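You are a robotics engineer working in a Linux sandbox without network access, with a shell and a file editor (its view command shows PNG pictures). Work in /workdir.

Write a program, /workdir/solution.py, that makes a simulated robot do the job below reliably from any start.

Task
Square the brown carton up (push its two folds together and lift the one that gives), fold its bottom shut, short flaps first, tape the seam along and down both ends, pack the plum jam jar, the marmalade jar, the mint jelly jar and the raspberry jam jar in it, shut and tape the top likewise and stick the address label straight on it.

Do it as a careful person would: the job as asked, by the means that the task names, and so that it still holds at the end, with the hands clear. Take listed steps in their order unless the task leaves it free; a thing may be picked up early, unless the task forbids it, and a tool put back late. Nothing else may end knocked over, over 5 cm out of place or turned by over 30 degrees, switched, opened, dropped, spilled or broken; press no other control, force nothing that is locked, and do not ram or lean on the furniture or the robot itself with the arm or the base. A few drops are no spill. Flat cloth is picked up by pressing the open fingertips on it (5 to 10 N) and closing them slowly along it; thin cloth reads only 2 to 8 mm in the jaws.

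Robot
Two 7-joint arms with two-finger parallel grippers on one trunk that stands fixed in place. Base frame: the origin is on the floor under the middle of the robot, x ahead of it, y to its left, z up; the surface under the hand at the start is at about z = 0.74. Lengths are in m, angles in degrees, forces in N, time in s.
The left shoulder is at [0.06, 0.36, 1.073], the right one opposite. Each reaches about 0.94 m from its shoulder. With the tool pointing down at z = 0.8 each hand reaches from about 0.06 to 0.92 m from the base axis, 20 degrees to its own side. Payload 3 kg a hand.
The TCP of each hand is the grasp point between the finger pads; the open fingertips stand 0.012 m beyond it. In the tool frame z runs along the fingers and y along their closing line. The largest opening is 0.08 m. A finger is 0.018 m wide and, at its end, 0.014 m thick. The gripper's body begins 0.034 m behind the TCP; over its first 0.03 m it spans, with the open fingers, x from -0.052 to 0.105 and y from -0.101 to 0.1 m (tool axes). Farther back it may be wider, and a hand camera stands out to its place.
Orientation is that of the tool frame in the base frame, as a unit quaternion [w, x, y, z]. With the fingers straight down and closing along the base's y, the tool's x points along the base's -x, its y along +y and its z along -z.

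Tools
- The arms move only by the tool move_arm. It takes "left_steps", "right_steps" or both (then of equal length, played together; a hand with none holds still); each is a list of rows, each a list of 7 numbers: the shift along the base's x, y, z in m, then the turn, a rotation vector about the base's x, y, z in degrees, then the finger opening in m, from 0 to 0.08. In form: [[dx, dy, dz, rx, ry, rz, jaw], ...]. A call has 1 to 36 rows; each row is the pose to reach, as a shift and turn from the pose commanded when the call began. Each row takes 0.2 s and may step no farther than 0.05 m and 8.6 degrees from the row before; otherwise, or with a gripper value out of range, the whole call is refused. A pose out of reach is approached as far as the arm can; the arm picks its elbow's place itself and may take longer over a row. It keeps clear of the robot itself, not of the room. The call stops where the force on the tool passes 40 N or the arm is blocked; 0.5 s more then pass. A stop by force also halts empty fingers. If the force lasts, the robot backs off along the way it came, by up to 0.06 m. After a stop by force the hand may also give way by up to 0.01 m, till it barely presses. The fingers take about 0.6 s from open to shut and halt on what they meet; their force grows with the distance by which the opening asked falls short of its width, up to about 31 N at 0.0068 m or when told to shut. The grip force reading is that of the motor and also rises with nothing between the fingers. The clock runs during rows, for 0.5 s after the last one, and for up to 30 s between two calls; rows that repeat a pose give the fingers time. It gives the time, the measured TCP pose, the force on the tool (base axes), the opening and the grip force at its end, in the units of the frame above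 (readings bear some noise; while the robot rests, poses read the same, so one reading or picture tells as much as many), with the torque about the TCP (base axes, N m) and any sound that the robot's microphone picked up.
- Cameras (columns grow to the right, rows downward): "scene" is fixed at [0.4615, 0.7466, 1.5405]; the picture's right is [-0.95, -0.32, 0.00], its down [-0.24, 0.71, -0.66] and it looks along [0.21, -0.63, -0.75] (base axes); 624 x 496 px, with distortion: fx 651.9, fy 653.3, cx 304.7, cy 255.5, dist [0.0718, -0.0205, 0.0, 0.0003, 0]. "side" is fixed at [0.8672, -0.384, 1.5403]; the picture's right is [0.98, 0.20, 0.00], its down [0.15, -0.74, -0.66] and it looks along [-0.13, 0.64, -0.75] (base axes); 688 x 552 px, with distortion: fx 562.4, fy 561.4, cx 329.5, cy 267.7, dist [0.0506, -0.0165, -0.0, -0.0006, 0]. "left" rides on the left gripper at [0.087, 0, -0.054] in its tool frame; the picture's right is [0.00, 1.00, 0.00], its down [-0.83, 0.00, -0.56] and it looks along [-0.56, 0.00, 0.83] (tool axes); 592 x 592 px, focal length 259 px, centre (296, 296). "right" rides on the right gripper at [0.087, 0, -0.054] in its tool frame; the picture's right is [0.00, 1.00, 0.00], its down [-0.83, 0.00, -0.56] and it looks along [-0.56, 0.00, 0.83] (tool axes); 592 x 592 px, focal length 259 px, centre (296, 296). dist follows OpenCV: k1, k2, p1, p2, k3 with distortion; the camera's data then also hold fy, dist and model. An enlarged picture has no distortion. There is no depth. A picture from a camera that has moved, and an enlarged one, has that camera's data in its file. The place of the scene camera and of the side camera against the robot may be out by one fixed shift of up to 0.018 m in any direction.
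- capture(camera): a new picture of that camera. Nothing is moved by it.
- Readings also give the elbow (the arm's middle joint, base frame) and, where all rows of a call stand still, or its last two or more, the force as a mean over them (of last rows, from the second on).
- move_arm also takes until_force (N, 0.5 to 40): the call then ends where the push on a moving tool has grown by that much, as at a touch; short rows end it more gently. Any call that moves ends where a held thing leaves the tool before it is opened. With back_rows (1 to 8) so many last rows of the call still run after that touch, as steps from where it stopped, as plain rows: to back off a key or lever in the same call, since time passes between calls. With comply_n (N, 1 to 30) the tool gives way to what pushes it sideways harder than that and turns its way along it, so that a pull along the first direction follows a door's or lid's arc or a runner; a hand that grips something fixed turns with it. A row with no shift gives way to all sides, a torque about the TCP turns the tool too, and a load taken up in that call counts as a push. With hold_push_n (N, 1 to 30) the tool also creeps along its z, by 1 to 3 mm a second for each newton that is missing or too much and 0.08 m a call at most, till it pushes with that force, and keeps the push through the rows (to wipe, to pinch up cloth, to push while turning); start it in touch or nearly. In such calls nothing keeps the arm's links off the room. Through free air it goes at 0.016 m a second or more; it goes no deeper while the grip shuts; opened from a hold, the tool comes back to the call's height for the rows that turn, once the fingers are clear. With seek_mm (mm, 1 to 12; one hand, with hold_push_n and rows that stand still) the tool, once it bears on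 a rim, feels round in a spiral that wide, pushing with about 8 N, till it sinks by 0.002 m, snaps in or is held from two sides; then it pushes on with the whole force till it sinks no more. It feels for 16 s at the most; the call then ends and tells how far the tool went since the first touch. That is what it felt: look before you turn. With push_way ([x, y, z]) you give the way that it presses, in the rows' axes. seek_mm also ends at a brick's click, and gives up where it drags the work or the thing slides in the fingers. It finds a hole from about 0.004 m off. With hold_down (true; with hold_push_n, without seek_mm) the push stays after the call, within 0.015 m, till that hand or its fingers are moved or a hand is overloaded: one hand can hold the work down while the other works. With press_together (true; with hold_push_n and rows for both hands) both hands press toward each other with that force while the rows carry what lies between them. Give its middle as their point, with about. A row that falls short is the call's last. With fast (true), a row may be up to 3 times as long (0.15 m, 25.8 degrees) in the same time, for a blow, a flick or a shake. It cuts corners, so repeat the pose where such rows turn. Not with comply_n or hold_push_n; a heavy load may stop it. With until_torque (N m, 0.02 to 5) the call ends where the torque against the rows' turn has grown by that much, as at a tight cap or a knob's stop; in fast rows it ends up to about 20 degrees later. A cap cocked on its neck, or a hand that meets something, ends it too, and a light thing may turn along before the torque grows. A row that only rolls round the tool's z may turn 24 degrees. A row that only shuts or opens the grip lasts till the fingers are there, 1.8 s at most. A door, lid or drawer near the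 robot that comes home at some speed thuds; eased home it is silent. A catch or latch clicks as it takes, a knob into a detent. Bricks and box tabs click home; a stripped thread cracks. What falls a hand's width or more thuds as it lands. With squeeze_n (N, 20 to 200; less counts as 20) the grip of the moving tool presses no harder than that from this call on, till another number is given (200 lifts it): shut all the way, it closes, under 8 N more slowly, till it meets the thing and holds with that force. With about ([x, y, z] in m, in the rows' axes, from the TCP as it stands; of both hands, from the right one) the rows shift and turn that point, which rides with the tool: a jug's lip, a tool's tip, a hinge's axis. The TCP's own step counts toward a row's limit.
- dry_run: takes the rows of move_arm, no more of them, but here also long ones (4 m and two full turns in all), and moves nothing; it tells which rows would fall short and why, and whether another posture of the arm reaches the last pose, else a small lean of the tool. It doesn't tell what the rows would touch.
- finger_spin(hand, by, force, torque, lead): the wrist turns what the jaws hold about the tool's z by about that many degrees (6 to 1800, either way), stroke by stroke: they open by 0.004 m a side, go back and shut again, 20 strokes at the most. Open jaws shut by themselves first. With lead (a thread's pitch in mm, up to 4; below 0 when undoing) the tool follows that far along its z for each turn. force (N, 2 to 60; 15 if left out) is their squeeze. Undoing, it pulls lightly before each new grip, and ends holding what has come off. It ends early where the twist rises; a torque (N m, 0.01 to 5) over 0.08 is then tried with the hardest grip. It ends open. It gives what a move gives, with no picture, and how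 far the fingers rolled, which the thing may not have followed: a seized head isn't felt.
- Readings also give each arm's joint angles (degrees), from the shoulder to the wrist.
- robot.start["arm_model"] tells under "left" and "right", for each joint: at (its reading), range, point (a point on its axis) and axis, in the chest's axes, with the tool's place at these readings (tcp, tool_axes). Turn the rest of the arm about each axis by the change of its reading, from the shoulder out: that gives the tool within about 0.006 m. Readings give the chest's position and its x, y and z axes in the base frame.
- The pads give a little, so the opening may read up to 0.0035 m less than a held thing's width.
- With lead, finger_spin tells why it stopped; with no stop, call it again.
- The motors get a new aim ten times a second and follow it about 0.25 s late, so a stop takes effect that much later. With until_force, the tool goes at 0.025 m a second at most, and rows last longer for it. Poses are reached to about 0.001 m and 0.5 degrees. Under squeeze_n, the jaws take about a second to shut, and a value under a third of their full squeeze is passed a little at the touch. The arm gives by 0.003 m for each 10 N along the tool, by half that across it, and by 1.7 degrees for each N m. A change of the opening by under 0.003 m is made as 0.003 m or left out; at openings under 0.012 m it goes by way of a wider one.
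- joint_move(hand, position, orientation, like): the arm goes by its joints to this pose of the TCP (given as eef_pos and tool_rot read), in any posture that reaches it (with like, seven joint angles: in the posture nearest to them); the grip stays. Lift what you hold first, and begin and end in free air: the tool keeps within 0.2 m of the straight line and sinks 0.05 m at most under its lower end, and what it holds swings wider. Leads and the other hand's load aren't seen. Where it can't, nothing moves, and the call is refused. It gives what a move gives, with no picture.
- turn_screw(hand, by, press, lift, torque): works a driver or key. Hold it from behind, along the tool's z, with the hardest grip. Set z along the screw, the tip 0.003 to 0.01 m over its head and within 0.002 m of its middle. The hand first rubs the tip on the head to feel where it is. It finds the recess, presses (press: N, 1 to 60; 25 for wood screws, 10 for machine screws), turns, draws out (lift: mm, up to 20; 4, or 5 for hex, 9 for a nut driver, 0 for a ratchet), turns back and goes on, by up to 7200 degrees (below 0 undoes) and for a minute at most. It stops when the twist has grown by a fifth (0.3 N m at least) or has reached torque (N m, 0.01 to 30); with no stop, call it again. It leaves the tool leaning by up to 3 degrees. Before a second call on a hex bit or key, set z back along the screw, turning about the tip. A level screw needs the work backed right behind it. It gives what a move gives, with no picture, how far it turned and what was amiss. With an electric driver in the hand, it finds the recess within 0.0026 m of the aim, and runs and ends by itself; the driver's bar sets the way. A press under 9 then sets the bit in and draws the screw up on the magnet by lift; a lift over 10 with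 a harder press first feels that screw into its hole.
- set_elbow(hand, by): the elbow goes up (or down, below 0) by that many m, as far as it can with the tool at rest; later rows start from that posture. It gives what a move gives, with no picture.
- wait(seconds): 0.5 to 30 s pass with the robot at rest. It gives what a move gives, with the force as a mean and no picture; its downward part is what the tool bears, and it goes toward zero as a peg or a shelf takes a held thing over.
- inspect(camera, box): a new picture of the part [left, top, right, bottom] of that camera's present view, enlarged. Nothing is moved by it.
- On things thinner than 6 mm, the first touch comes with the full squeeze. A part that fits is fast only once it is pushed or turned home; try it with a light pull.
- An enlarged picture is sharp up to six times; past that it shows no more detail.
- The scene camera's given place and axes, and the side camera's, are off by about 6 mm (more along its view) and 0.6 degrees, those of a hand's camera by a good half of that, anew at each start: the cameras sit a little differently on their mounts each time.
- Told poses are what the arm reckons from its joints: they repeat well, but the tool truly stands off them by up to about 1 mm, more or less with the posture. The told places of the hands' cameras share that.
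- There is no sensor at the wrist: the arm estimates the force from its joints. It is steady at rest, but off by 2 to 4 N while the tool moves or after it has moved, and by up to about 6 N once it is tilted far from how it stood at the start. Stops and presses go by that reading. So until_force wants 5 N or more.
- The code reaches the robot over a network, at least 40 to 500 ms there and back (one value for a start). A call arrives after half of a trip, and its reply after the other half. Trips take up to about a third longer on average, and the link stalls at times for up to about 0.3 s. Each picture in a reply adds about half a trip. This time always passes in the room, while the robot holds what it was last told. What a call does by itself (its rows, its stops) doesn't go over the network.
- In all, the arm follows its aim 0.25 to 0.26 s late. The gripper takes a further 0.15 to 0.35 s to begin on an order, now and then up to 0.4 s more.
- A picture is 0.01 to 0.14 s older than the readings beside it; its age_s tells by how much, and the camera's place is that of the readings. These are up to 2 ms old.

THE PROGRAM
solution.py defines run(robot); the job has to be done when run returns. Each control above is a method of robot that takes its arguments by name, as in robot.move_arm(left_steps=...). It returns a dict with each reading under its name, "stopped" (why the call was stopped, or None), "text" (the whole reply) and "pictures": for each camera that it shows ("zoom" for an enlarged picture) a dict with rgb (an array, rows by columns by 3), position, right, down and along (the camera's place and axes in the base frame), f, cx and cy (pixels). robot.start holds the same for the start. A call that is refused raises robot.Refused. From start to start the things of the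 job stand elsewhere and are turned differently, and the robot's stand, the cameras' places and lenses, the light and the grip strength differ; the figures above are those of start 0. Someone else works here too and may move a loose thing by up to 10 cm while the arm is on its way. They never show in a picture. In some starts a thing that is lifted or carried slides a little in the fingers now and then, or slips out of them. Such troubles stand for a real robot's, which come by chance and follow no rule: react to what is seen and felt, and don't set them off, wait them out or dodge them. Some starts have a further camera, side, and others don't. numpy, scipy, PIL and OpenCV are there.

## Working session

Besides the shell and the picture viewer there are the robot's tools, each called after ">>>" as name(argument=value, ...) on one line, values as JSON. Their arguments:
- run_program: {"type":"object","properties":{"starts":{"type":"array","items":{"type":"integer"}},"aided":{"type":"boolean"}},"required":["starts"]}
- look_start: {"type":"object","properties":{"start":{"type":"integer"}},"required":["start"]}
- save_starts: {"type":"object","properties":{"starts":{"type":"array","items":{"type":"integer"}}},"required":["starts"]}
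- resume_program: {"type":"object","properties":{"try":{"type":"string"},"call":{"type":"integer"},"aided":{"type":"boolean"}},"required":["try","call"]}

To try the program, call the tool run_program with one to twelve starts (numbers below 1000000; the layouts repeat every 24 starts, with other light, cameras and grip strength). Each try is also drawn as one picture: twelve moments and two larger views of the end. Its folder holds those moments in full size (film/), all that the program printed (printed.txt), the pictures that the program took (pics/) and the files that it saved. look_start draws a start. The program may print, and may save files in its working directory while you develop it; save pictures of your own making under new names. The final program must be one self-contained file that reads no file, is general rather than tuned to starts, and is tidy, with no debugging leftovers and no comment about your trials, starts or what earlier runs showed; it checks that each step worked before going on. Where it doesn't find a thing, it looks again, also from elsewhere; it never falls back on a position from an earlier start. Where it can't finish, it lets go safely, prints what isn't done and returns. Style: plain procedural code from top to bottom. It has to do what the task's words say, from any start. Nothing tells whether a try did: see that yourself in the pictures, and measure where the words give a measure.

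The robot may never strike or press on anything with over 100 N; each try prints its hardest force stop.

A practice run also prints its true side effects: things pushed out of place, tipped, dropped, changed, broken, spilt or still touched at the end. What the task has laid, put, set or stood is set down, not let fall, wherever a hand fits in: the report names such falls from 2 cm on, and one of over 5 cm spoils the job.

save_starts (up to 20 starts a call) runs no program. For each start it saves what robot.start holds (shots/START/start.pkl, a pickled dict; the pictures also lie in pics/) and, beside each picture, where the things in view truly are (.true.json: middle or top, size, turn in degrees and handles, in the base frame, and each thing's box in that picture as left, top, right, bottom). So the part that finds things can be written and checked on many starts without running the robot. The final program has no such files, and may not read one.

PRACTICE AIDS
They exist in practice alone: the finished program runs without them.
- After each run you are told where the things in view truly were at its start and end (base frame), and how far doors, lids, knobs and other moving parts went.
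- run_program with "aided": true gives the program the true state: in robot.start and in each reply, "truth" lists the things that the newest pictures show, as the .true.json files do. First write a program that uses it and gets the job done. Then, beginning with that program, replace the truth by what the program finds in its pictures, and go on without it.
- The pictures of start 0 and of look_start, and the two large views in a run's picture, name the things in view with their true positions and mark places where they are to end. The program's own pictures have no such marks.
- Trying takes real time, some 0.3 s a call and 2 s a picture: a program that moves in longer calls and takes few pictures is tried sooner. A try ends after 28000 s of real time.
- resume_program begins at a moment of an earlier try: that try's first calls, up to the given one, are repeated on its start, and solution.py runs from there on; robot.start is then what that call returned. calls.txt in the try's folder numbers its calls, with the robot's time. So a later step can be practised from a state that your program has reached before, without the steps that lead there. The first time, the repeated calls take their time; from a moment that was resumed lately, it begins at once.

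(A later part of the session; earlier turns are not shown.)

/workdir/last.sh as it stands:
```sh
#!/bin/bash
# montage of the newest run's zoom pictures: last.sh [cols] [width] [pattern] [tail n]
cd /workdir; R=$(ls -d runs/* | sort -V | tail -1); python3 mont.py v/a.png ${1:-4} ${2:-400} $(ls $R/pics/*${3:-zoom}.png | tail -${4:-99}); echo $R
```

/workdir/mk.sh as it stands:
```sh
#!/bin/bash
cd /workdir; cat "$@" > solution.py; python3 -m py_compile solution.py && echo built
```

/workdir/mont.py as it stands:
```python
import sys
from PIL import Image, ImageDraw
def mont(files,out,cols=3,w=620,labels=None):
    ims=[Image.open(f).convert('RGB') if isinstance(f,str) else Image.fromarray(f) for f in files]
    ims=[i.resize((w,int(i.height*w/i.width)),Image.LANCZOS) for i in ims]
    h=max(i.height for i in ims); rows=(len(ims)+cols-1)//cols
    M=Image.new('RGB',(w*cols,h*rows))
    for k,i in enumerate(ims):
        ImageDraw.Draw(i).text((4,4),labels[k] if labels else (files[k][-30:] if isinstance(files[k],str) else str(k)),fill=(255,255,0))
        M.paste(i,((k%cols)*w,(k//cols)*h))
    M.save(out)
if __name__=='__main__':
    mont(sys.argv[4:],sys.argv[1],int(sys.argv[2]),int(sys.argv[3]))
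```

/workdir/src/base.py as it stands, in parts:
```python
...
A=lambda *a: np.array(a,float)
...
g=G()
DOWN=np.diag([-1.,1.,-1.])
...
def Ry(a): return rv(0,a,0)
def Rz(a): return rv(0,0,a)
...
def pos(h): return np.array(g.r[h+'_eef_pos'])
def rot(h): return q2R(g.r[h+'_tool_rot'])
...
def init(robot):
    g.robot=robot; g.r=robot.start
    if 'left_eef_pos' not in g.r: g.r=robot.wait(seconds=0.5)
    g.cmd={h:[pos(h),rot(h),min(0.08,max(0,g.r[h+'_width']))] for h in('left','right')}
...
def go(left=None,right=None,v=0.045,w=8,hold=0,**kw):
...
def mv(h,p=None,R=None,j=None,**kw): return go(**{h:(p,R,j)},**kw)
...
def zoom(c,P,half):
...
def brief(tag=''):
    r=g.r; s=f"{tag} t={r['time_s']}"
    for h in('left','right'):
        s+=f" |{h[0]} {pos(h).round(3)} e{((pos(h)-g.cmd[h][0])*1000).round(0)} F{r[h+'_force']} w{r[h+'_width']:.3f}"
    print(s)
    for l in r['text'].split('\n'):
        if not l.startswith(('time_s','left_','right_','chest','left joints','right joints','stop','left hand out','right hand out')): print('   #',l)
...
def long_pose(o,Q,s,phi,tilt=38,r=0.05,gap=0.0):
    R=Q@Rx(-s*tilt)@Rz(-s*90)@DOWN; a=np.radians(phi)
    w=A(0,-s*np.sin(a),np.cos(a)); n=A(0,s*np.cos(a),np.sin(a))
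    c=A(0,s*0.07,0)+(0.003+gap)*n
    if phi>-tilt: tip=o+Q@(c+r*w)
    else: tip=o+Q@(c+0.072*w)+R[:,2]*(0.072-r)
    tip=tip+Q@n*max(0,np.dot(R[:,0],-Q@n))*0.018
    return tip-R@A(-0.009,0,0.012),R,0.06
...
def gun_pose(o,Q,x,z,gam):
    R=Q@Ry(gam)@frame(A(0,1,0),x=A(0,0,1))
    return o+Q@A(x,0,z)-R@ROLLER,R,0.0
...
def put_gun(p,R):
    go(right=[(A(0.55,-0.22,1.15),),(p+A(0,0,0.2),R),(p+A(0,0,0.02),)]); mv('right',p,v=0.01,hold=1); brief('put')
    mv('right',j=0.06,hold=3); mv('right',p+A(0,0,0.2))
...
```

>>> resume_program(try="runs/041_start17", call=282, aided=true)

```text
start 17: the program ran to its end; ended at 539 s after 17 calls; force stops 0; side effects: jp carton back top is still touched; jp carton front top is still touched; jp gun is still touched; picture: runs/042_start17/film.png
truly, at the start (base frame, m): brown carton middle [0.74, 0.12, 0.742], turned -90.0 degrees; plum jam jar middle [0.615, 0.32, 0.773], turned -100.0 degrees; brown carton inside top [0.698, 0.12, 0.813], turned -90.0 degrees; marmalade jar middle [0.615, 0.405, 0.773], turned -88.0 degrees; mint jelly jar middle [0.7, 0.32, 0.773], turned -76.0 degrees; raspberry jam jar middle [0.7, 0.405, 0.773], turned -64.0 degrees; address label middle [0.808, 0.37, 0.815], turned -90.0 degrees; brown carton back bottom flap middle [0.656, -0.02, 0.751], turned to 0.0 degrees (shut 90.0, open 0.0); brown carton right bottom flap middle [0.66, -0.05, 0.744], turned to -0.0 degrees (shut 90.0, open 0.0); brown carton back wall middle [0.74, -0.02, 0.751], turned to 178.0 degrees (shut 90.0, open 0.0); brown carton front bottom flap middle [0.656, 0.12, 0.742], turned to 0.0 degrees (shut 90.0, open 0.0); brown carton back top flap middle [0.824, -0.02, 0.751], turned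 to 0.0 degrees (shut 90.0, open 0.0); brown carton left bottom flap middle [0.66, 0.15, 0.748], turned to 0.0 degrees (shut 90.0, open 0.0); brown carton left wall middle [0.74, 0.15, 0.748], turned to 2.0 degrees (shut 90.0, open 0.0); brown carton front top flap middle [0.824, 0.12, 0.742], turned to 0.0 degrees (shut 90.0, open 0.0); brown carton left top flap middle [0.82, 0.15, 0.748], turned to 0.0 degrees (shut 90.0, open 0.0)
truly, at the end (base frame, m): brown carton middle [0.652, 0.111, 0.79], turned -10.0 degrees; address label middle [0.808, 0.37, 0.815], turned -90.0 degrees; brown carton left top flap middle [0.578, 0.052, 0.834], turned to 90.0 degrees (shut 90.0, open 0.0); brown carton front top flap middle [0.646, 0.076, 0.838], turned to 90.3 degrees (shut 90.0, open 0.0); brown carton back top flap middle [0.639, 0.004, 0.838], turned to 90.3 degrees (shut 90.0, open 0.0); red tape gun middle [0.73, 0.026, 0.992], turned 171.0 degrees; brown carton left wall middle [0.542, 0.057, 0.79], turned to 87.6 degrees (shut 90.0, open 0.0); brown carton back wall middle [0.633, -0.032, 0.79], turned to 92.4 degrees (shut 90.0, open 0.0); brown carton right top flap middle [0.708, 0.027, 0.834], turned to 90.0 degrees (shut 90.0, open 0.0); brown carton front bottom flap middle [0.646, 0.076, 0.742], turned to 90.0 degrees (shut 90.0, open 0.0); brown carton right wall middle [0.743, 0.022, 0.79], turned to 87.6 degrees (shut 90.0, open 0.0); label feeder middle [0.841, 0.37, 0.777], turned -90.0 degrees; carton leaflet middle [1.089, 0.05, 0.873], turned -90.0 degrees
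truly, parts that move: brown carton back bottom flap turns from 90 (shut) to 0 (open) degrees: 0 at the start, 0 to 90 on the way, 90 at the end; brown carton right bottom flap turns from 90 (shut) to 0 (open) degrees: -0 at the start, -0 to -0 on the way, -0 at the end; brown carton back wall turns from 90 (shut) to 0 (open) degrees: 178 at the start, 92.4 to 178 on the way, 92.4 at the end; brown carton front bottom flap turns from 90 (shut) to 0 (open) degrees: 0 at the start, 0 to 90 on the way, 90 at the end; brown carton back top flap turns from 90 (shut) to 0 (open) degrees: 0 at the start, 0 to 90.3 on the way, 90.3 at the end; brown carton left bottom flap turns from 90 (shut) to 0 (open) degrees: 0 at the start, 0 to 0 on the way, 0 at the end; brown carton left wall turns from 90 (shut) to 0 (open) degrees: 2 at the start, 2 to 87.6 on the way, 87.6 at the end; brown carton front top flap turns from 90 (shut) to 0 (open) degrees: 0 at the start, 0 to 90.3 on the way, 90.3 at the end
0.106 0.0042 [-0.5  0.3  3.4] [3.7, -0.9, 0.6] ['heard: rip']
0.104 0.0074 [ 0.1 -0.3  1.6] [4.7, 1.8, -2.9] []
0.1 0.0085 [0.5 0.4 4.4] [4.7, -0.2, 0.4] []
0.09 0.0085 [-1.9  2.1  5.1] [0.0, 1.2, 2.9] []
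0.08 0.0085 [-1.4  2.   5.2] [1.0, 1.6, 4.9] ['heard: rip']
0.07 0.0085 [-1.4  2.2  5.1] [0.8, 0.7, 5.7] []
0.06 0.0085 [-1.7  2.1  5.3] [0.2, -1.1, 4.9] ['heard: rip']
0.04 0.0085 [-1.5  2.4  5.2] [1.4, 0.5, 3.7] ['heard: rip']
```

```bash
cd /workdir; ./last.sh 4 400; cat runs/041_start17/printed.txt | tail -40; sed -n 276,302p runs/041_start17/calls.txt | cut -c1-200
```

```text
runs/042_start17
   q [102.7, 27.8, -68.3, 132.7, 52.8, 8.5, -16.7] [-37.0, -0.4, 44.2, 128.8, 49.5, 50.7, -104.8]
straddle t=510.5 |l [0.59  0.049 0.854] e[1. 0. 7.] F[-1.9, 0.1, 18.3] w0.029 |r [ 0.592 -0.213  1.038] e[-0.  0.  0.] F[0.0, 0.7, 0.3] w0.060
gun t=520.1 |l [0.59  0.049 0.854] e[1. 0. 6.] F[-2.1, 0.0, 18.7] w0.029 |r [ 0.696 -0.312  1.018] e[-1. -0. -1.] F[-0.3, 0.1, -4.7] w0.022
   q [61.4, 34.6, -18.6, 121.0, 76.2, -11.1, -39.6] [11.3, 44.7, 7.1, 71.5, 98.1, 64.2, 60.5]
wall t=529.1 |l [0.59  0.049 0.854] e[1. 0. 7.] F[-2.5, -0.2, 16.8] w0.029 |r [0.783 0.013 0.965] e[ 1. -2.  0.] F[5.0, 0.4, -4.7] w0.022
   # heard: rip
up t=530.9 |l [0.59  0.049 0.854] e[1. 0. 7.] F[-2.6, 0.1, 16.7] w0.029 |r [0.783 0.013 1.02 ] e[ 2. -2.  0.] F[4.0, -1.1, -5.4] w0.022
   # heard: rip, snap, rip
mid t=534.1 |l [0.59  0.049 0.854] e[1. 0. 7.] F[-1.8, 0.1, 16.2] w0.029 |r [0.676 0.033 1.037] e[-0. -0.  4.] F[0.3, -0.5, 2.6] w0.022
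   # heard: rip, snap, rip
side t=540.7 |l [0.653 0.093 0.855] e[0. 0. 4.] F[-2.4, 0.4, 10.2] w0.060 |r [0.676 0.034 1.036] e[-1.  0.  4.] F[-1.6, 1.7, 3.3] w0.022
   q [37.9, 37.7, -24.3, 103.5, 66.8, 58.7, -127.1] [9.4, 29.8, 13.6, 104.5, 108.7, 63.5, 40.5]
down t=547.8 |l [0.654 0.094 0.855] e[1. 1. 4.] F[-1.4, 0.0, 10.4] w0.060 |r [0.403 0.08  0.898] e[-3. -1. -3.] F[-2.9, -0.8, -3.7] w0.022
   # heard: rip, snap, rip
-43 t=549.4 |l [0.654 0.094 0.855] e[2. 0. 4.] F[3.1, -1.1, 8.0] w0.060 |r [0.432 0.077 0.924] e[-5.  1. -2.] F[-9.7, 2.1, -1.5] w0.022
-39 t=550.6 |l [0.655 0.094 0.855] e[3. 1. 4.] F[5.3, -1.5, 6.7] w0.060 |r [0.442 0.075 0.932] e[-6.  1. -1.] F[-11.5, 0.9, -0.3] w0.022
-35 t=551.8 |l [0.655 0.094 0.855] e[3. 1. 4.] F[5.1, 0.1, 7.6] w0.060 |r [0.454 0.073 0.938] e[-5.  2. -0.] F[-10.0, 3.7, 1.9] w0.022
away t=554.4 |l [0.655 0.094 0.855] e[3. 1. 4.] F[4.1, 0.4, 8.0] w0.060 |r [0.422 0.078 1.066] e[-1. -0. -1.] F[-0.3, 0.8, -4.7] w0.022
   # heard: snap
put t=564.5 |l [0.655 0.245 1.055] e[ 0.  0. -0.] F[1.5, 0.9, 0.2] w0.060 |r [ 0.697 -0.313  0.769] e[-1. -1. -0.] F[-1.2, -0.3, -2.6] w0.022
      C[0.662, 0.111, 0.79] y-9.0 t90 btf=90 bw=92 fbf=90 ftf=90 ltf=90 lw=88 rtf=90 
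   T red tape gun {'centre': [0.735, -0.29, 0.769], 'size': [0.307, 0.125, 0.058], 'yaw': 10.0, 'tilt': 0, 'foot_top_z': [0.74, 0.798], 'handles': [[0.645, -0.322, 0.769]]}
   q [-14.4, 43.8, 15.9, 117.5, 105.6, 71.3, -113.2] [8.4, 21.4, -4.6, 105.0, 2.1, 53.5, -7.0]
zoom 782 is not a number from 0 to 592
   T address label {'centre': [0.808, 0.37, 0.815], 'size': [0.06, 0.1, 0.0], 'yaw': -90.0, 'tilt': 0, 'foot_top_z': [0.814, 0.816]}
276 517.2 s move_arm
277 518.4 s move_arm
278 520.1 s move_arm
279 525.7 s move_arm
280 527.3 s move_arm
281 529.1 s move_arm
282 530.9 s move_arm
283 534.1 s move_arm
284 535.1 s move_arm
285 538.9 s move_arm
286 540.7 s move_arm
287 545.1 s move_arm
288 547.8 s move_arm
289 549.4 s move_arm
290 550.6 s move_arm
291 551.8 s move_arm
292 554.4 s move_arm
293 556.4 s move_arm
294 563.1 s move_arm
295 564.5 s move_arm
296 566.4 s move_arm
297 568.0 s move_arm
298 568.1 s capture
299 568.2 s inspect
300 568.4 s capture
301 568.5 s inspect
302 571.1 s joint_move
```

View /workdir/v/a.png

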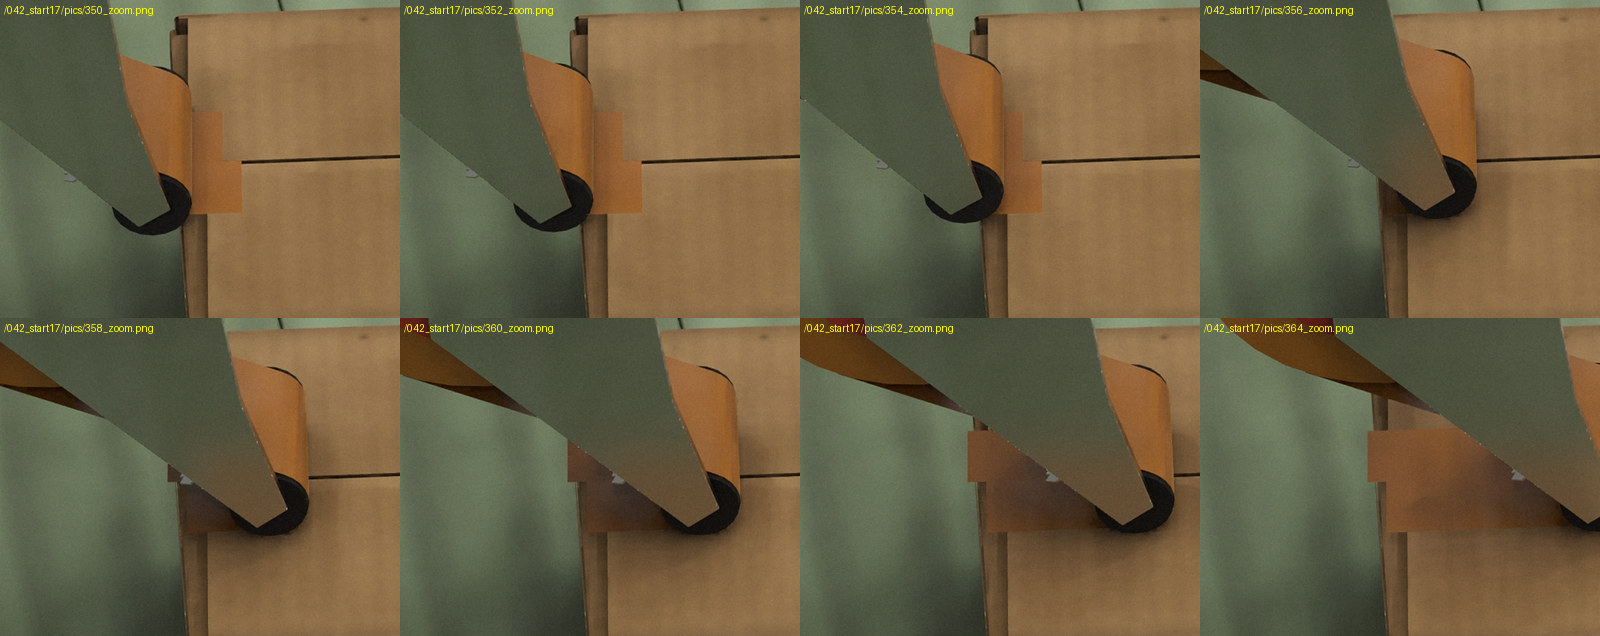

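```bash
cd /workdir; for r in 026 027 028 029; do echo == $r; cat runs/${r}_start17/printed.txt | cut -c1-230 | grep -v "^   q" | tail -32; done
```

```text
== 026
 t=198.6 |l [0.601 0.06  0.923] e[0. 0. 0.] F[-1.0, -0.1, 12.5] w0.029 |r [ 0.703 -0.31   0.769] e[-1.  0. -1.] F[-1.4, -1.3, -0.7] w0.022
41.5
1 t=199.4 |l [0.601 0.06  0.923] e[0. 0. 0.] F[-2.5, 0.3, 13.7] w0.029 |r [ 0.703 -0.309  0.772] e[-1.  1. -2.] F[0.3, 1.0, -2.6] w0.022
41.7 [-0.31, 0.43, 0.23]
   T red tape gun {'centre': [0.743, -0.285, 0.772], 'size': [0.307, 0.125, 0.058], 'yaw': 10.0, 'tilt': 0, 'foot_top_z': [0.741, 0.802], 'handles': [[0.654, -0.318, 0.772]]}
2 t=200.5 |l [0.601 0.06  0.923] e[0. 0. 0.] F[-2.0, 0.3, 13.2] w0.029 |r [ 0.703 -0.31   0.785] e[-1.  0. -1.] F[-0.1, -0.4, -5.3] w0.022
41.5 [0.02, 0.49, 0.03]
   T red tape gun {'centre': [0.743, -0.285, 0.785], 'size': [0.307, 0.125, 0.058], 'yaw': 10.0, 'tilt': 0, 'foot_top_z': [0.755, 0.815], 'handles': [[0.654, -0.318, 0.786]]}
3 t=201.5 |l [0.601 0.06  0.923] e[0. 0. 0.] F[-2.6, 0.3, 13.4] w0.029 |r [ 0.702 -0.309  0.805] e[-1.  1. -0.] F[-0.1, 0.5, -5.5] w0.022
42.5 [-0.15, 0.32, -0.06]
   T red tape gun {'centre': [0.743, -0.285, 0.805], 'size': [0.307, 0.125, 0.058], 'yaw': 10.0, 'tilt': 0, 'foot_top_z': [0.776, 0.835], 'handles': [[0.654, -0.318, 0.805]]}
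4 t=202.7 |l [0.601 0.06  0.923] e[0. 0. 0.] F[-1.5, -0.1, 12.8] w0.029 |r [ 0.702 -0.31   0.833] e[-1.  0. -1.] F[0.8, 0.9, -3.2] w0.022
41.9 [-0.25, 0.61, -0.06]
   T red tape gun {'centre': [0.743, -0.286, 0.833], 'size': [0.307, 0.125, 0.058], 'yaw': 10.0, 'tilt': 0, 'foot_top_z': [0.804, 0.862], 'handles': [[0.654, -0.319, 0.833]]}
5 t=204.0 |l [0.601 0.06  0.923] e[ 0. -0.  0.] F[-1.2, -0.3, 12.7] w0.029 |r [ 0.703 -0.309  0.87 ] e[-1.  1.  0.] F[0.6, 1.5, -3.6] w0.022
42.1 [-0.33, 0.38, 0.1]
   T red tape gun {'centre': [0.743, -0.285, 0.87], 'size': [0.307, 0.125, 0.058], 'yaw': 10.0, 'tilt': 0, 'foot_top_z': [0.841, 0.899], 'handles': [[0.654, -0.318, 0.87]]}
6 t=205.3 |l [0.601 0.06  0.923] e[ 0. -0.  0.] F[-1.7, 0.2, 13.3] w0.029 |r [ 0.702 -0.309  0.913] e[-1.  1. -1.] F[0.1, -0.2, -5.2] w0.022
41.8 [-0.06, 0.51, 0.06]
   T red tape gun {'centre': [0.743, -0.285, 0.913], 'size': [0.307, 0.125, 0.058], 'yaw': 10.0, 'tilt': 0, 'foot_top_z': [0.884, 0.942], 'handles': [[0.653, -0.318, 0.913]]}
== 027
 t=211.2 |l [0.601 0.06  0.923] e[0. 0. 0.] F[0.0, -0.3, 13.4] w0.029 |r [0.822 0.029 1.174] e[1. 1. 0.] F[-0.9, 0.1, -4.2] w0.022
wall t=214.5 |l [0.601 0.06  0.923] e[ 0. -0.  0.] F[0.0, -0.1, 13.5] w0.029 |r [0.798 0.032 1.038] e[ 1. -0. -0.] F[0.4, 1.0, -3.9] w0.022
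[0.07, 0.09, 0.06]
up t=216.8 |l [0.601 0.06  0.923] e[ 0. -0.  0.] F[-0.2, 0.0, 13.5] w0.029 |r [0.798 0.032 1.084] e[1. 0. 0.] F[0.4, 1.3, -4.4] w0.022
[0.21, -0.09, -0.13]
corner t=219.1 |l [0.601 0.06  0.923] e[ 0. -0.  0.] F[0.4, -0.1, 13.2] w0.029 |r [0.757 0.038 1.106] e[0. 1. 1.] F[-0.6, 1.7, -2.1] w0.022
   # heard: rip
[0.49, 0.21, 0.05]
mid t=221.3 |l [0.601 0.06  0.923] e[ 0. -0.  0.] F[0.4, -0.3, 13.0] w0.029 |r [0.688 0.047 1.106] e[ 0. -0.  1.] F[-1.6, 0.2, -2.6] w0.022
   # heard: rip
[0.37, 0.23, -0.06]
   T brown carton inside {'top': [0.654, 0.052, 0.901], 'size': [0.188, 0.128], 'yaw': 172.0}
   T red tape gun {'centre': [0.705, 0.044, 1.062], 'size': [0.307, 0.125, 0.058], 'yaw': -170.0, 'tilt': 90, 'foot_top_z': [0.908, 1.216], 'handles': [[0.689, 0.047, 1.155]]}
== 028
wall t=214.6 |l [0.601 0.06  0.923] e[ 0. -0.  0.] F[-0.4, 0.1, 13.6] w0.029 |r [0.793 0.031 1.034] e[ 2. -1.  1.] F[3.8, -1.0, -4.4] w0.022
[0.2, -0.71, -0.07]
up t=217.0 |l [0.6   0.06  0.923] e[-0. -0.  0.] F[-0.6, -0.3, 13.5] w0.029 |r [0.793 0.031 1.089] e[ 2. -1.  0.] F[4.6, 1.2, -4.6] w0.022
   # heard: rip
corner t=218.9 |l [0.601 0.06  0.923] e[ 0. -0.  0.] F[0.5, -0.6, 13.1] w0.029 |r [0.754 0.039 1.106] e[-1.  1.  4.] F[0.1, 0.4, 3.5] w0.022
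   # heard: rip, rip
mid t=220.6 |l [0.6   0.06  0.923] e[-0. -0.  0.] F[0.4, -0.1, 12.9] w0.029 |r [0.685 0.048 1.106] e[0. 0. 4.] F[1.3, 0.4, 4.4] w0.022
   # heard: rip
free t=221.5 |l [0.58  0.06  0.977] e[-1.  0. -7.] F[-0.2, -0.7, -1.2] w0.029 |r [0.685 0.048 1.106] e[0. 0. 4.] F[1.1, 0.9, 3.7] w0.022
[0.4, 0.12, -0.08]
      C[0.664, 0.123, 0.859] y172.0 t90 bbf=90 bw=92 fbf=90 lbf=90 lw=88 rbf=90 rtf=-0 rw=88 
side t=227.3 |l [0.658 0.107 0.924] e[-1.  1.  7.] F[-8.6, 0.4, 28.1] w0.060 |r [0.684 0.048 1.106] e[-0.  1.  4.] F[0.0, 0.5, 3.9] w0.022
end t=231.7 |l [0.658 0.107 0.924] e[-1.  1.  7.] F[-8.0, 0.2, 28.0] w0.060 |r [0.42  0.085 1.051] e[ 0. -0.  0.] F[-0.7, -0.4, 0.7] w0.022
   # heard: rip, rip
[-0.07, -0.35, 0.1]
down t=234.4 |l [0.66  0.107 0.924] e[1. 1. 7.] F[-3.4, -0.3, 27.3] w0.060 |r [0.411 0.086 0.98 ] e[-2. -0. -2.] F[-5.9, 0.9, -4.5] w0.022
   # heard: rip
[0.45, 0.81, -0.01]
   T brown carton inside {'top': [0.656, 0.053, 0.901], 'size': [0.188, 0.128], 'yaw': 173.0}
   T red tape gun {'centre': [0.455, 0.079, 0.969], 'size': [0.307, 0.125, 0.058], 'yaw': -9.0, 'tilt': 90, 'foot_top_z': [0.827, 1.111], 'handles': [[0.371, 0.091, 1.011]]}
== 029
-45 t=237.0 |l [0.66  0.107 0.923] e[1. 1. 4.] F[-1.5, -0.2, 35.4] w0.060 |r [0.438 0.083 1.002] e[-1.  1. -1.] F[-4.6, 0.5, -5.1] w0.022
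[0.38, 1.05, 0.2]
-38 t=238.7 |l [0.66  0.107 0.923] e[1. 1. 4.] F[0.0, -0.6, 34.4] w0.060 |r [0.455 0.082 1.016] e[-3.  3.  1.] F[-11.4, 3.4, 2.1] w0.022
   # heard: snap
[0.1, 1.0, -0.13]
-32 t=240.0 |l [0.66  0.107 0.923] e[1. 1. 4.] F[0.1, -0.1, 34.4] w0.060 |r [0.469 0.081 1.026] e[-5.  4.  3.] F[-15.3, 3.4, 4.1] w0.023
[0.46, 1.04, -0.38]
-26 t=241.3 |l [0.66  0.107 0.923] e[1. 1. 4.] F[0.1, 0.3, 34.6] w0.060 |r [0.486 0.079 1.036] e[-5.  4.  6.] F[-14.3, 2.9, 9.6] w0.023
[0.43, 1.05, -0.02]
-20 t=242.7 |l [0.66  0.107 0.923] e[1. 1. 4.] F[1.2, -0.2, 33.9] w0.060 |r [0.502 0.078 1.043] e[-4.  6.  9.] F[-14.9, 3.6, 17.0] w0.024
[0.1, 1.08, 0.08]
away t=244.2 |l [0.66  0.107 0.923] e[1. 1. 4.] F[-1.0, -0.1, 35.2] w0.060 |r [0.473 0.079 1.036] e[2. 1. 2.] F[-1.4, 1.4, -4.7] w0.022
[0.4, 0.18, -0.06]
away t=245.5 |l [0.66  0.107 0.923] e[1. 1. 4.] F[-0.8, 0.4, 35.1] w0.060 |r [0.443 0.083 1.147] e[2. 1. 3.] F[-0.3, 0.0, -4.6] w0.022
[0.34, 0.12, 0.04]
      C[0.663, 0.135, 0.859] y173.0 t90 bbf=90 bw=92 fbf=90 ftf=2 lbf=90 lw=88 rbf=90 rw=88 
```

```bash
cd /workdir; cat > src/e1.py <<'EOF'
def heard(r): return [l[7:] for l in r['text'].split('\n') if 'heard' in l]
def run(robot):
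    init(robot); g.cmd['right'][2]=0
    Q=Rz(-10); o=A(0.640,0.040,0.838)+Q@A(0.003,0,0)
    P=lambda x,z,gam=0: gun_pose(o,Q,x,z,gam)
    def step(L,**k):
        r=go(right=[P(*a) for a in L],**k); print(np.round(L[-1],4),((pos('right')-g.cmd['right'][0])*1000).round(1),g.r['right_force'],heard(r))
    step([(0.115,-0.06)],v=0.01)
    for x in (0.111,0.109,0.107,0.105): step([(x,-0.06)],v=0.01)
    for z in np.arange(-0.055,-0.004,0.005): step([(0.105,z)],v=0.01)
    zoom('side',o+A(0.09,0,0.0),0.07)
    step([(0.1+0.007*np.cos(a),0.0085*np.sin(a)) for a in np.radians([0,30,60,90])]+[(0.07,0.0085),(0.0,0.0085)],v=0.012)
    zoom('side',o+A(0.09,0,0.0),0.07)
EOF
./mk.sh src/base.py src/e1.py
```

```text
built
```

>>> resume_program(try="runs/041_start17", call=280, aided=true)

```text
start 17: the program ran to its end; ended at 544 s after 20 calls; force stops 0; side effects: jp carton back top is still touched; jp carton front top is still touched; jp gun is still touched; picture: runs/043_start17/film.png
truly, at the start (base frame, m): brown carton middle [0.74, 0.12, 0.742], turned -90.0 degrees; plum jam jar middle [0.615, 0.32, 0.773], turned -100.0 degrees; brown carton inside top [0.698, 0.12, 0.813], turned -90.0 degrees; marmalade jar middle [0.615, 0.405, 0.773], turned -88.0 degrees; mint jelly jar middle [0.7, 0.32, 0.773], turned -76.0 degrees; raspberry jam jar middle [0.7, 0.405, 0.773], turned -64.0 degrees; address label middle [0.808, 0.37, 0.815], turned -90.0 degrees; brown carton back bottom flap middle [0.656, -0.02, 0.751], turned to 0.0 degrees (shut 90.0, open 0.0); brown carton right bottom flap middle [0.66, -0.05, 0.744], turned to -0.0 degrees (shut 90.0, open 0.0); brown carton back wall middle [0.74, -0.02, 0.751], turned to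 178.0 degrees (shut 90.0, open 0.0); brown carton front bottom flap middle [0.656, 0.12, 0.742], turned to 0.0 degrees (shut 90.0, open 0.0); brown carton back top flap middle [0.824, -0.02, 0.751], turned to 0.0 degrees (shut 90.0, open 0.0); brown carton left bottom flap middle [0.66, 0.15, 0.748], turned to 0.0 degrees (shut 90.0, open 0.0); brown carton left wall middle [0.74, 0.15, 0.748], turned to 2.0 degrees (shut 90.0, open 0.0); brown carton front top flap middle [0.824, 0.12, 0.742], turned to 0.0 degrees (shut 90.0, open 0.0); brown carton left top flap middle [0.82, 0.15, 0.748], turned to 0.0 degrees (shut 90.0, open 0.0)
truly, at the end (base frame, m): brown carton middle [0.652, 0.111, 0.79], turned -10.0 degrees; address label middle [0.808, 0.37, 0.815], turned -90.0 degrees; brown carton left top flap middle [0.578, 0.052, 0.834], turned to 90.0 degrees (shut 90.0, open 0.0); brown carton front top flap middle [0.646, 0.076, 0.838], turned to 90.4 degrees (shut 90.0, open 0.0); brown carton back top flap middle [0.639, 0.004, 0.838], turned to 90.3 degrees (shut 90.0, open 0.0); red tape gun middle [0.693, 0.032, 0.992], turned 174.0 degrees; brown carton left wall middle [0.542, 0.057, 0.79], turned to 87.6 degrees (shut 90.0, open 0.0); brown carton back wall middle [0.633, -0.032, 0.79], turned to 92.4 degrees (shut 90.0, open 0.0); brown carton right top flap middle [0.708, 0.027, 0.834], turned to 90.0 degrees (shut 90.0, open 0.0); brown carton front bottom flap middle [0.646, 0.076, 0.742], turned to 90.0 degrees (shut 90.0, open 0.0); brown carton right bottom flap middle [0.708, 0.027, 0.745], turned to 89.7 degrees (shut 90.0, open 0.0); brown carton right wall middle [0.743, 0.022, 0.79], turned to 87.6 degrees (shut 90.0, open 0.0); label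 feeder middle [0.841, 0.37, 0.777], turned -90.0 degrees
truly, parts that move: brown carton back bottom flap turns from 90 (shut) to 0 (open) degrees: 0 at the start, 0 to 90 on the way, 90 at the end; brown carton right bottom flap turns from 90 (shut) to 0 (open) degrees: -0 at the start, -0 to 89.7 on the way, 89.7 at the end; brown carton back wall turns from 90 (shut) to 0 (open) degrees: 178 at the start, 92.4 to 178 on the way, 92.4 at the end; brown carton front bottom flap turns from 90 (shut) to 0 (open) degrees: 0 at the start, 0 to 90 on the way, 90 at the end; brown carton back top flap turns from 90 (shut) to 0 (open) degrees: 0 at the start, 0 to 90.4 on the way, 90.3 at the end; brown carton left bottom flap turns from 90 (shut) to 0 (open) degrees: 0 at the start, 0 to 0 on the way, 0 at the end; brown carton left wall turns from 90 (shut) to 0 (open) degrees: 2 at the start, 2 to 87.6 on the way, 87.6 at the end; brown carton front top flap turns from 90 (shut) to 0 (open) degrees: 0 at the start, 0 to 90.4 on the way, 90.4 at the end
[ 0.115 -0.06 ] [-0.2 -0.   0.3] [1.8, -0.8, -5.8] []
[ 0.111 -0.06 ] [ 0.9 -0.3  1. ] [2.9, -0.2, -2.0] []
[ 0.109 -0.06 ] [ 1.4 -0.7  0.7] [4.0, 1.3, -5.2] ['rip']
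[ 0.107 -0.06 ] [ 1.4 -1.   0.5] [5.3, -0.2, -4.7] []
[ 0.105 -0.06 ] [ 2.1 -1.2  0.8] [5.1, -1.5, -5.7] []
[ 0.105 -0.055] [ 1.6 -1.5  1.5] [4.0, -0.6, -3.1] ['rip']
[ 0.105 -0.05 ] [ 1.6 -1.4  0.9] [4.7, 0.6, -5.1] []
[ 0.105 -0.045] [ 1.5 -1.5  0.2] [4.8, -2.3, -4.7] ['snap, rip']
[ 0.105 -0.04 ] [ 1.7 -1.   0.5] [5.3, -0.3, -3.8] []
[ 0.105 -0.035] [ 1.5 -1.1  1.3] [5.0, 0.4, -3.1] ['rip']
[ 0.105 -0.03 ] [ 1.  -1.   0.6] [4.9, 0.3, -4.9] []
[ 0.105 -0.025] [ 1.7 -0.7  1.1] [4.8, 0.3, -4.2] []
[ 0.105 -0.02 ] [ 1.7 -0.6  1. ] [3.9, 0.0, -6.6] []
[ 0.105 -0.015] [ 1.6 -1.6  0.9] [4.0, -1.3, -4.0] ['rip']
[ 0.105 -0.01 ] [ 1.7 -1.   0.5] [6.4, -0.8, -6.0] []
[ 0.105 -0.005] [ 1.5 -1.   0.2] [4.6, -1.5, -4.2] []
[0.     0.0085] [0.3 1.2 6.3] [-1.2, 0.3, 11.2] ['rip, rip']
```

```bash
cd /workdir
cat > src/e1.py <<'EOF'
def heard(r): return [l[7:] for l in r['text'].split('\n') if 'heard' in l]
def run(robot):
    init(robot); g.cmd['right'][2]=0
    Q=Rz(-10); o=A(0.640,0.040,0.838)+Q@A(0.003,0,0)
    P=lambda x,z,gam=0: gun_pose(o,Q,x,z,gam)
    def step(L,**k):
        r=go(right=[P(*a) for a in L],**k); print(np.round(L[-1],4),((pos('right')-g.cmd['right'][0])*1000).round(1),g.r['right_force'],g.r['left_force'],heard(r))
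    mv('left',pos('left')+A(-0.01,0,0.06))
    q=long_pose(o,Q,1,90,r=0.03,gap=0.04); go(left=[(pos('left')+A(0,0.12,0),),q]); go(left=long_pose(o,Q,1,90,r=0.03,gap=-0.008),v=0.01,hold=1); brief('side')
    step([(-0.1,0.007,-55)],v=0.015,w=6)
    step([(-0.1-0.005*np.sin(a),0.007*np.cos(a),-55) for a in np.radians([30,60,90])],v=0.005)
    for z in np.arange(-0.005,-0.041,-0.005): step([(-0.105,z,-55)],v=0.01)
    zoom('scene',o+A(-0.1,0.02,-0.02),0.09)
    for gam in range(-48,-29,2): step([(-0.105,-0.04,gam)],hold=1)
    zoom('scene',o+A(-0.1,0.02,-0.02),0.09)
    step([(-0.12,-0.04,gam)],v=0.01);step([(-0.135,-0.04,gam)],v=0.01);step([(-0.15,-0.04,gam),(-0.16,0.05,-30)],v=0.02)
    zoom('scene',o+A(-0.1,0.02,-0.02),0.09); zoom('side',o,0.15)
    go(left=[(pos('left')+A(0,0,0.03),),(pos('left')+A(0,0.15,0.2),)])
    Gq=Rz(10); put_gun(A(0.696,-0.312,0.769),Gq@DOWN)
    go(left=(A(0.45,0.15,1.1),Q@DOWN,0.08)); go(left=(o+Q@A(-0.17,0,0.07),Q@Ry(-15)@DOWN)); zoom('left',o+Q@A(-0.1,0,-0.04),0.1)
EOF
./mk.sh src/base.py src/e1.py; tail -3 runs/043_start17/calls.txt
```

```text
built
298 540.4 s inspect
299 543.7 s move_arm
300 543.7 s inspect
```

>>> resume_program(try="runs/043_start17", call=299, aided=true)

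```text
start 17: the program ran to its end; ended at 596 s after 41 calls; force stops 0; side effects: none; picture: runs/044_start17/film.png
truly, at the start (base frame, m): brown carton middle [0.74, 0.12, 0.742], turned -90.0 degrees; plum jam jar middle [0.615, 0.32, 0.773], turned -100.0 degrees; brown carton inside top [0.698, 0.12, 0.813], turned -90.0 degrees; marmalade jar middle [0.615, 0.405, 0.773], turned -88.0 degrees; mint jelly jar middle [0.7, 0.32, 0.773], turned -76.0 degrees; raspberry jam jar middle [0.7, 0.405, 0.773], turned -64.0 degrees; address label middle [0.808, 0.37, 0.815], turned -90.0 degrees; brown carton back bottom flap middle [0.656, -0.02, 0.751], turned to 0.0 degrees (shut 90.0, open 0.0); brown carton right bottom flap middle [0.66, -0.05, 0.744], turned to -0.0 degrees (shut 90.0, open 0.0); brown carton back wall middle [0.74, -0.02, 0.751], turned to 178.0 degrees (shut 90.0, open 0.0); brown carton front bottom flap middle [0.656, 0.12, 0.742], turned to 0.0 degrees (shut 90.0, open 0.0); brown carton back top flap middle [0.824, -0.02, 0.751], turned to 0.0 degrees (shut 90.0, open 0.0); brown carton left bottom flap middle [0.66, 0.15, 0.748], turned to 0.0 degrees (shut 90.0, open 0.0); brown carton left wall middle [0.74, 0.15, 0.748], turned to 2.0 degrees (shut 90.0, open 0.0); brown carton front top flap middle [0.824, 0.12, 0.742], turned to 0.0 degrees (shut 90.0, open 0.0); brown carton left top flap middle [0.82, 0.15, 0.748], turned to 0.0 degrees (shut 90.0, open 0.0)
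truly, at the end (base frame, m): brown carton middle [0.652, 0.111, 0.79], turned -10.0 degrees; address label middle [0.808, 0.37, 0.815], turned -90.0 degrees; brown carton left top flap middle [0.578, 0.052, 0.834], turned to 90.0 degrees (shut 90.0, open 0.0); brown carton left wall middle [0.542, 0.057, 0.79], turned to 87.6 degrees (shut 90.0, open 0.0); brown carton front top flap middle [0.646, 0.076, 0.838], turned to 90.3 degrees (shut 90.0, open 0.0); brown carton left bottom flap middle [0.578, 0.052, 0.745], turned to 89.7 degrees (shut 90.0, open 0.0); brown carton back top flap middle [0.639, 0.004, 0.838], turned to 90.4 degrees (shut 90.0, open 0.0); red tape gun middle [0.733, -0.29, 0.769], turned 9.0 degrees; brown carton back wall middle [0.633, -0.032, 0.79], turned to 92.4 degrees (shut 90.0, open 0.0); brown carton front bottom flap middle [0.646, 0.076, 0.742], turned to 90.0 degrees (shut 90.0, open 0.0); brown carton right top flap middle [0.708, 0.027, 0.834], turned to 90.0 degrees (shut 90.0, open 0.0); brown carton right wall middle [0.743, 0.022, 0.79], turned to 87.6 degrees (shut 90.0, open 0.0); drying rod middle [0.8, -0.557, 0.756], turned -90.0 degrees; drying rod middle [0.8, -0.599, 0.756], turned -90.0 degrees; rod rest middle [0.8, -0.62, 0.746], turned -90.0 degrees; drying rod middle [0.8, -0.641, 0.756], turned -90.0 degrees
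truly, parts that move: brown carton back bottom flap turns from 90 (shut) to 0 (open) degrees: 0 at the start, 0 to 0 on the way, 0 at the end; brown carton right bottom flap turns from 90 (shut) to 0 (open) degrees: -0 at the start, -0 to -0 on the way, -0 at the end; brown carton back wall turns from 90 (shut) to 0 (open) degrees: 178 at the start, 92.4 to 178 on the way, 92.4 at the end; brown carton front bottom flap turns from 90 (shut) to 0 (open) degrees: 0 at the start, 0 to 90 on the way, 90 at the end; brown carton back top flap turns from 90 (shut) to 0 (open) degrees: 0 at the start, 0 to 90.4 on the way, 90.4 at the end; brown carton left bottom flap turns from 90 (shut) to 0 (open) degrees: 0 at the start, 0 to 89.7 on the way, 89.7 at the end; brown carton left wall turns from 90 (shut) to 0 (open) degrees: 2 at the start, 2 to 87.6 on the way, 87.6 at the end; brown carton front top flap turns from 90 (shut) to 0 (open) degrees: 0 at the start, 0 to 90.4 on the way, 90.3 at the end
side t=550.4 |l [0.652 0.093 0.854] e[-0.  0.  7.] F[-9.7, 2.5, 29.0] w0.060 |r [0.675 0.035 1.039] e[-1.  0.  0.] F[0.5, 0.1, 5.0] w0.022
   # heard: rip
[ -0.1     0.007 -55.   ] [-1.2 -1.2 -5.1] [-0.9, 0.9, 2.1] [-9.1, 2.1, 28.6] ['rip, rip']
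[ -0.105   0.    -55.   ] [-0.8 -0.4 -2.4] [-4.0, -2.2, 6.4] [-8.8, 2.0, 28.6] []
[ -0.105  -0.005 -55.   ] [-1.   0.  -2.9] [-3.1, -0.2, 7.5] [-9.0, 2.0, 28.7] []
[ -0.105  -0.01  -55.   ] [-1.2  0.2 -2.6] [-1.2, -0.3, 7.1] [-9.0, 2.2, 29.0] []
[ -0.105  -0.015 -55.   ] [-1.7 -0.1 -3. ] [-0.5, 0.0, 7.9] [-8.7, 2.1, 28.4] ['rip']
[ -0.105  -0.02  -55.   ] [-0.8 -0.4 -2.5] [-1.9, 2.3, 7.0] [-8.9, 2.3, 28.4] []
[ -0.105  -0.025 -55.   ] [-1.5 -0.2 -2.1] [-1.5, 0.9, 6.8] [-8.9, 2.1, 28.9] []
[ -0.105  -0.03  -55.   ] [-0.9 -0.2 -2.1] [-0.3, 0.3, 7.2] [-9.0, 2.4, 28.7] []
[ -0.105  -0.035 -55.   ] [-1.1 -0.3 -1.7] [-1.7, -0.8, 9.0] [-8.6, 2.2, 28.6] []
[ -0.105  -0.04  -55.   ] [-1.1  0.1 -1.9] [-1.8, 0.2, 8.9] [-8.4, 2.1, 28.3] []
[ -0.105  -0.04  -48.   ] [-0.7 -0.  -2.3] [-1.1, 0.3, 8.2] [-8.4, 2.1, 28.2] ['rip']
[ -0.105  -0.04  -46.   ] [-0.7 -0.4 -1.5] [-4.0, 0.3, 9.9] [-8.2, 1.8, 28.2] []
[ -0.105  -0.04  -44.   ] [-0.8 -0.1 -0.9] [-2.4, 0.6, 12.5] [-8.3, 2.0, 28.5] []
[ -0.105  -0.04  -42.   ] [-0.6  0.6 -0.8] [-2.7, 2.0, 11.3] [-8.0, 1.8, 28.1] []
[ -0.105  -0.04  -40.   ] [-0.5  0.7  0.6] [-3.7, 2.9, 16.1] [-7.9, 2.0, 28.0] []
[ -0.105  -0.04  -38.   ] [-0.5  0.5  1.4] [-3.5, -0.2, 14.5] [-7.6, 1.8, 27.9] ['rip']
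[ -0.105  -0.04  -36.   ] [-1.1  0.6  1.7] [-2.5, 0.9, 15.9] [-7.5, 1.9, 27.8] []
[ -0.105  -0.04  -34.   ] [-0.9  1.2  2.5] [-3.5, 0.6, 18.3] [-7.5, 1.9, 27.6] []
[ -0.105  -0.04  -32.   ] [-0.7  1.1  3.4] [-4.8, 1.1, 19.3] [-7.2, 1.9, 27.8] []
[ -0.105  -0.04  -30.   ] [-0.5  1.3  4.5] [-3.0, 1.2, 21.3] [-7.1, 1.8, 27.6] []
[ -0.12  -0.04 -30.  ] [ 1.  -0.1  1.6] [1.4, -1.3, 15.3] [-7.8, 2.1, 28.1] []
[ -0.135  -0.04  -30.   ] [ 0.9 -0.   1.4] [2.1, 0.6, 13.3] [-7.4, 1.7, 28.0] ['rip']
[ -0.16   0.05 -30.  ] [-0.8 -1.  -5.9] [-0.1, 0.1, -5.4] [-8.4, 2.1, 28.7] ['rip']
put t=586.1 |l [0.652 0.243 1.049] e[-0.  0. -6.] F[0.5, 0.4, 1.1] w0.060 |r [ 0.697 -0.312  0.768] e[ 1. -1. -1.] F[-2.7, 1.7, 5.0] w0.022
```

```bash
cd /workdir; ./last.sh 3 520
```

```text
runs/044_start17
```

View /workdir/v/a.png

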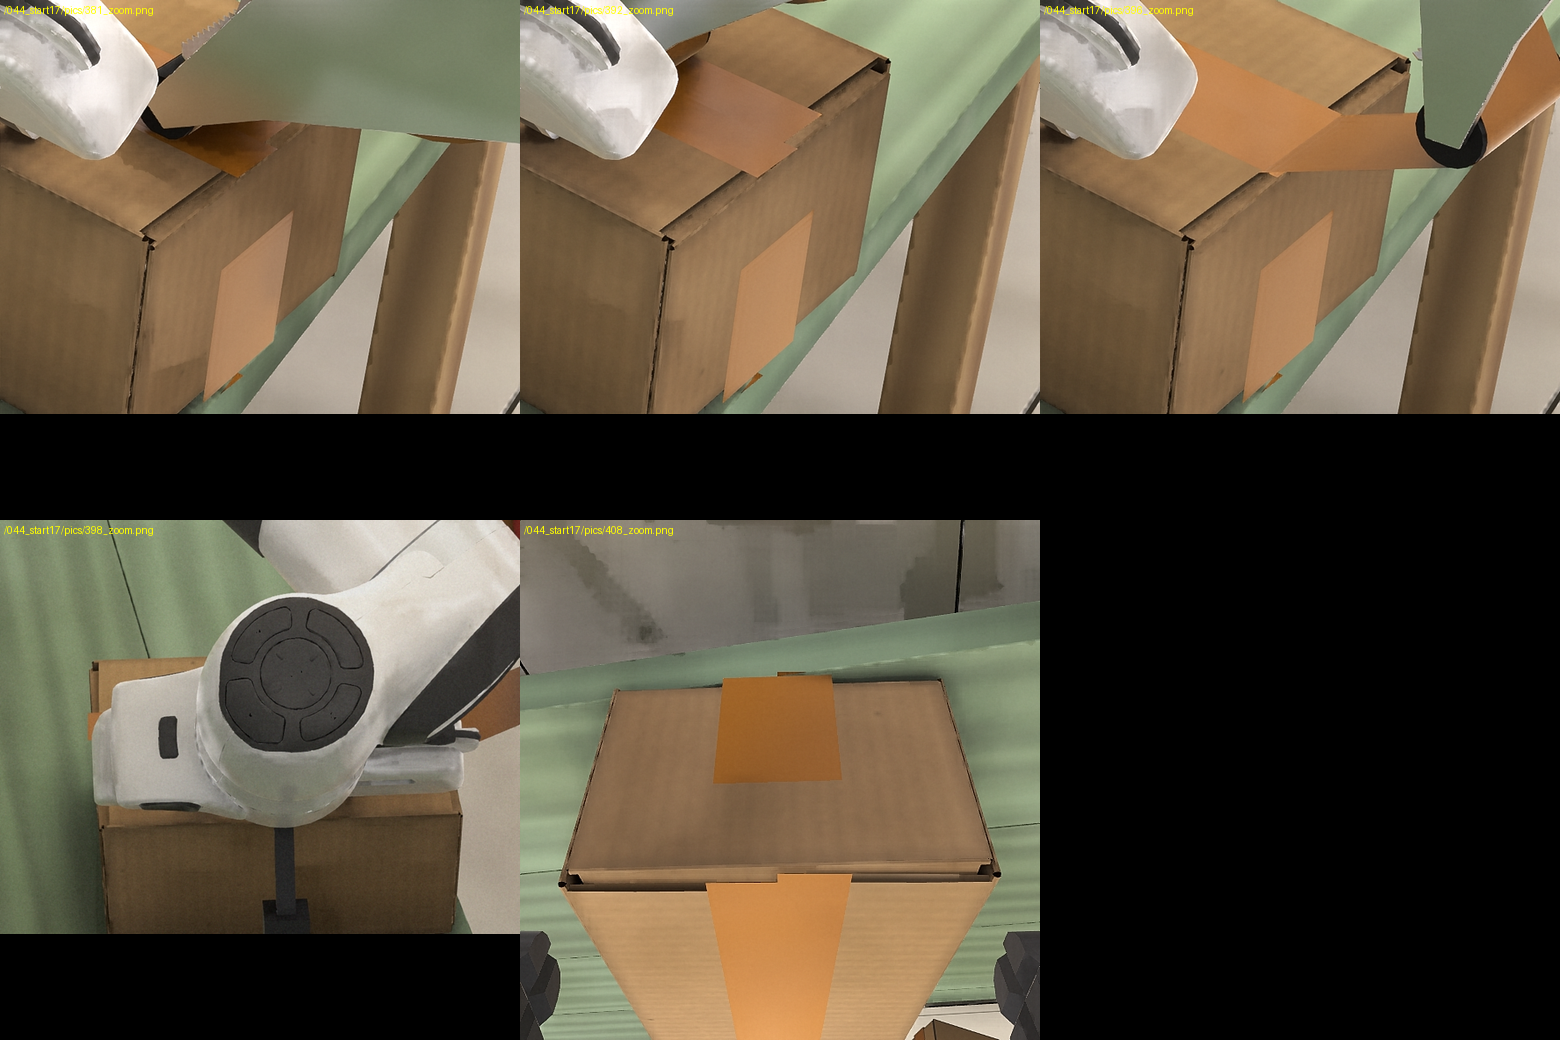

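```bash
cd /workdir
cat > src/e1.py <<'EOF'
def heard(r): return [l[7:] for l in r['text'].split('\n') if 'heard' in l]
def run(robot):
    init(robot); g.cmd['right'][2]=0
    Q=Rz(-10); o=A(0.640,0.040,0.838)+Q@A(0.003,0,0)
    P=lambda x,z,gam=0: gun_pose(o,Q,x,z,gam)
    def step(L,**k):
        r=go(right=[P(*a) for a in L],**k); e=Rot.from_matrix(Q.T@rot('right')@g.cmd['right'][1].T@Q).as_rotvec(degrees=True)
        print(np.round(L[-1],4),((pos('right')-g.cmd['right'][0])*1000).round(1),round(e[1],1),g.r['right_force'],g.r['right_width'],heard(r))
    step([(0.13,-0.042)]); step([(0.104,-0.042)],v=0.008,hold=1); step([(0.104,-0.002)],v=0.008)
    step([(0.103,0.004),(0.100,0.007),(0.09,0.007)],v=0.005); step([(0.0,0.007)],v=0.01)
    mv('left',pos('left')+A(-0.01,0,0.06))
    q=long_pose(o,Q,1,90,r=0.03,gap=0.04); go(left=[(pos('left')+A(0,0.12,0),),q]); go(left=long_pose(o,Q,1,90,r=0.03,gap=-0.007),v=0.01,hold=1); brief('side')
    step([(-0.098,0.007,0)],v=0.01)
    step([(-0.108,0.009,-15),(-0.118,0.007,-55)],v=0.01,w=6)
    zoom('scene',o+A(-0.1,0.02,-0.02),0.09)
    step([(-0.116,-0.003,-55),(-0.105,-0.006,-55)],v=0.005)
    zoom('scene',o+A(-0.1,0.02,-0.02),0.09)
    step([(-0.105,-0.04,-55)],v=0.008); step([(-0.105,-0.08,-55)],v=0.008)
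    zoom('scene',o+A(-0.1,0.02,-0.02),0.09)
    for gam in range(-46,-29,3): step([(-0.105,-0.08,gam)],hold=1)
    zoom('scene',o+A(-0.1,0.02,-0.02),0.09)
    step([(-0.12,-0.08,gam)],v=0.01);step([(-0.135,-0.08,gam)],v=0.01);step([(-0.15,-0.04,gam),(-0.16,0.05,-30)],v=0.02)
    zoom('scene',o+A(-0.1,0.02,-0.02),0.09)
    go(left=[(pos('left')+A(0,0,0.03),),(pos('left')+A(0,0.15,0.2),)])
    Gq=Rz(10); put_gun(A(0.696,-0.312,0.769),Gq@DOWN)
    go(left=(A(0.45,0.15,1.1),Q@DOWN,0.08)); go(left=(o+Q@A(-0.17,0,0.07),Q@Ry(-15)@DOWN)); zoom('left',o+Q@A(-0.1,0,-0.04),0.1)
    go(left=[(o+Q@A(-0.17,0,0.2),Q@DOWN),(o+Q@A(0.0,0,0.2),Q@Rz(-90)@DOWN),(o+Q@A(0.13,0,0.15),Q@Rz(-179)@DOWN)]); zoom('left',o+Q@A(0.08,0,-0.02),0.12)
EOF
./mk.sh src/base.py src/e1.py
```

```text
built
```

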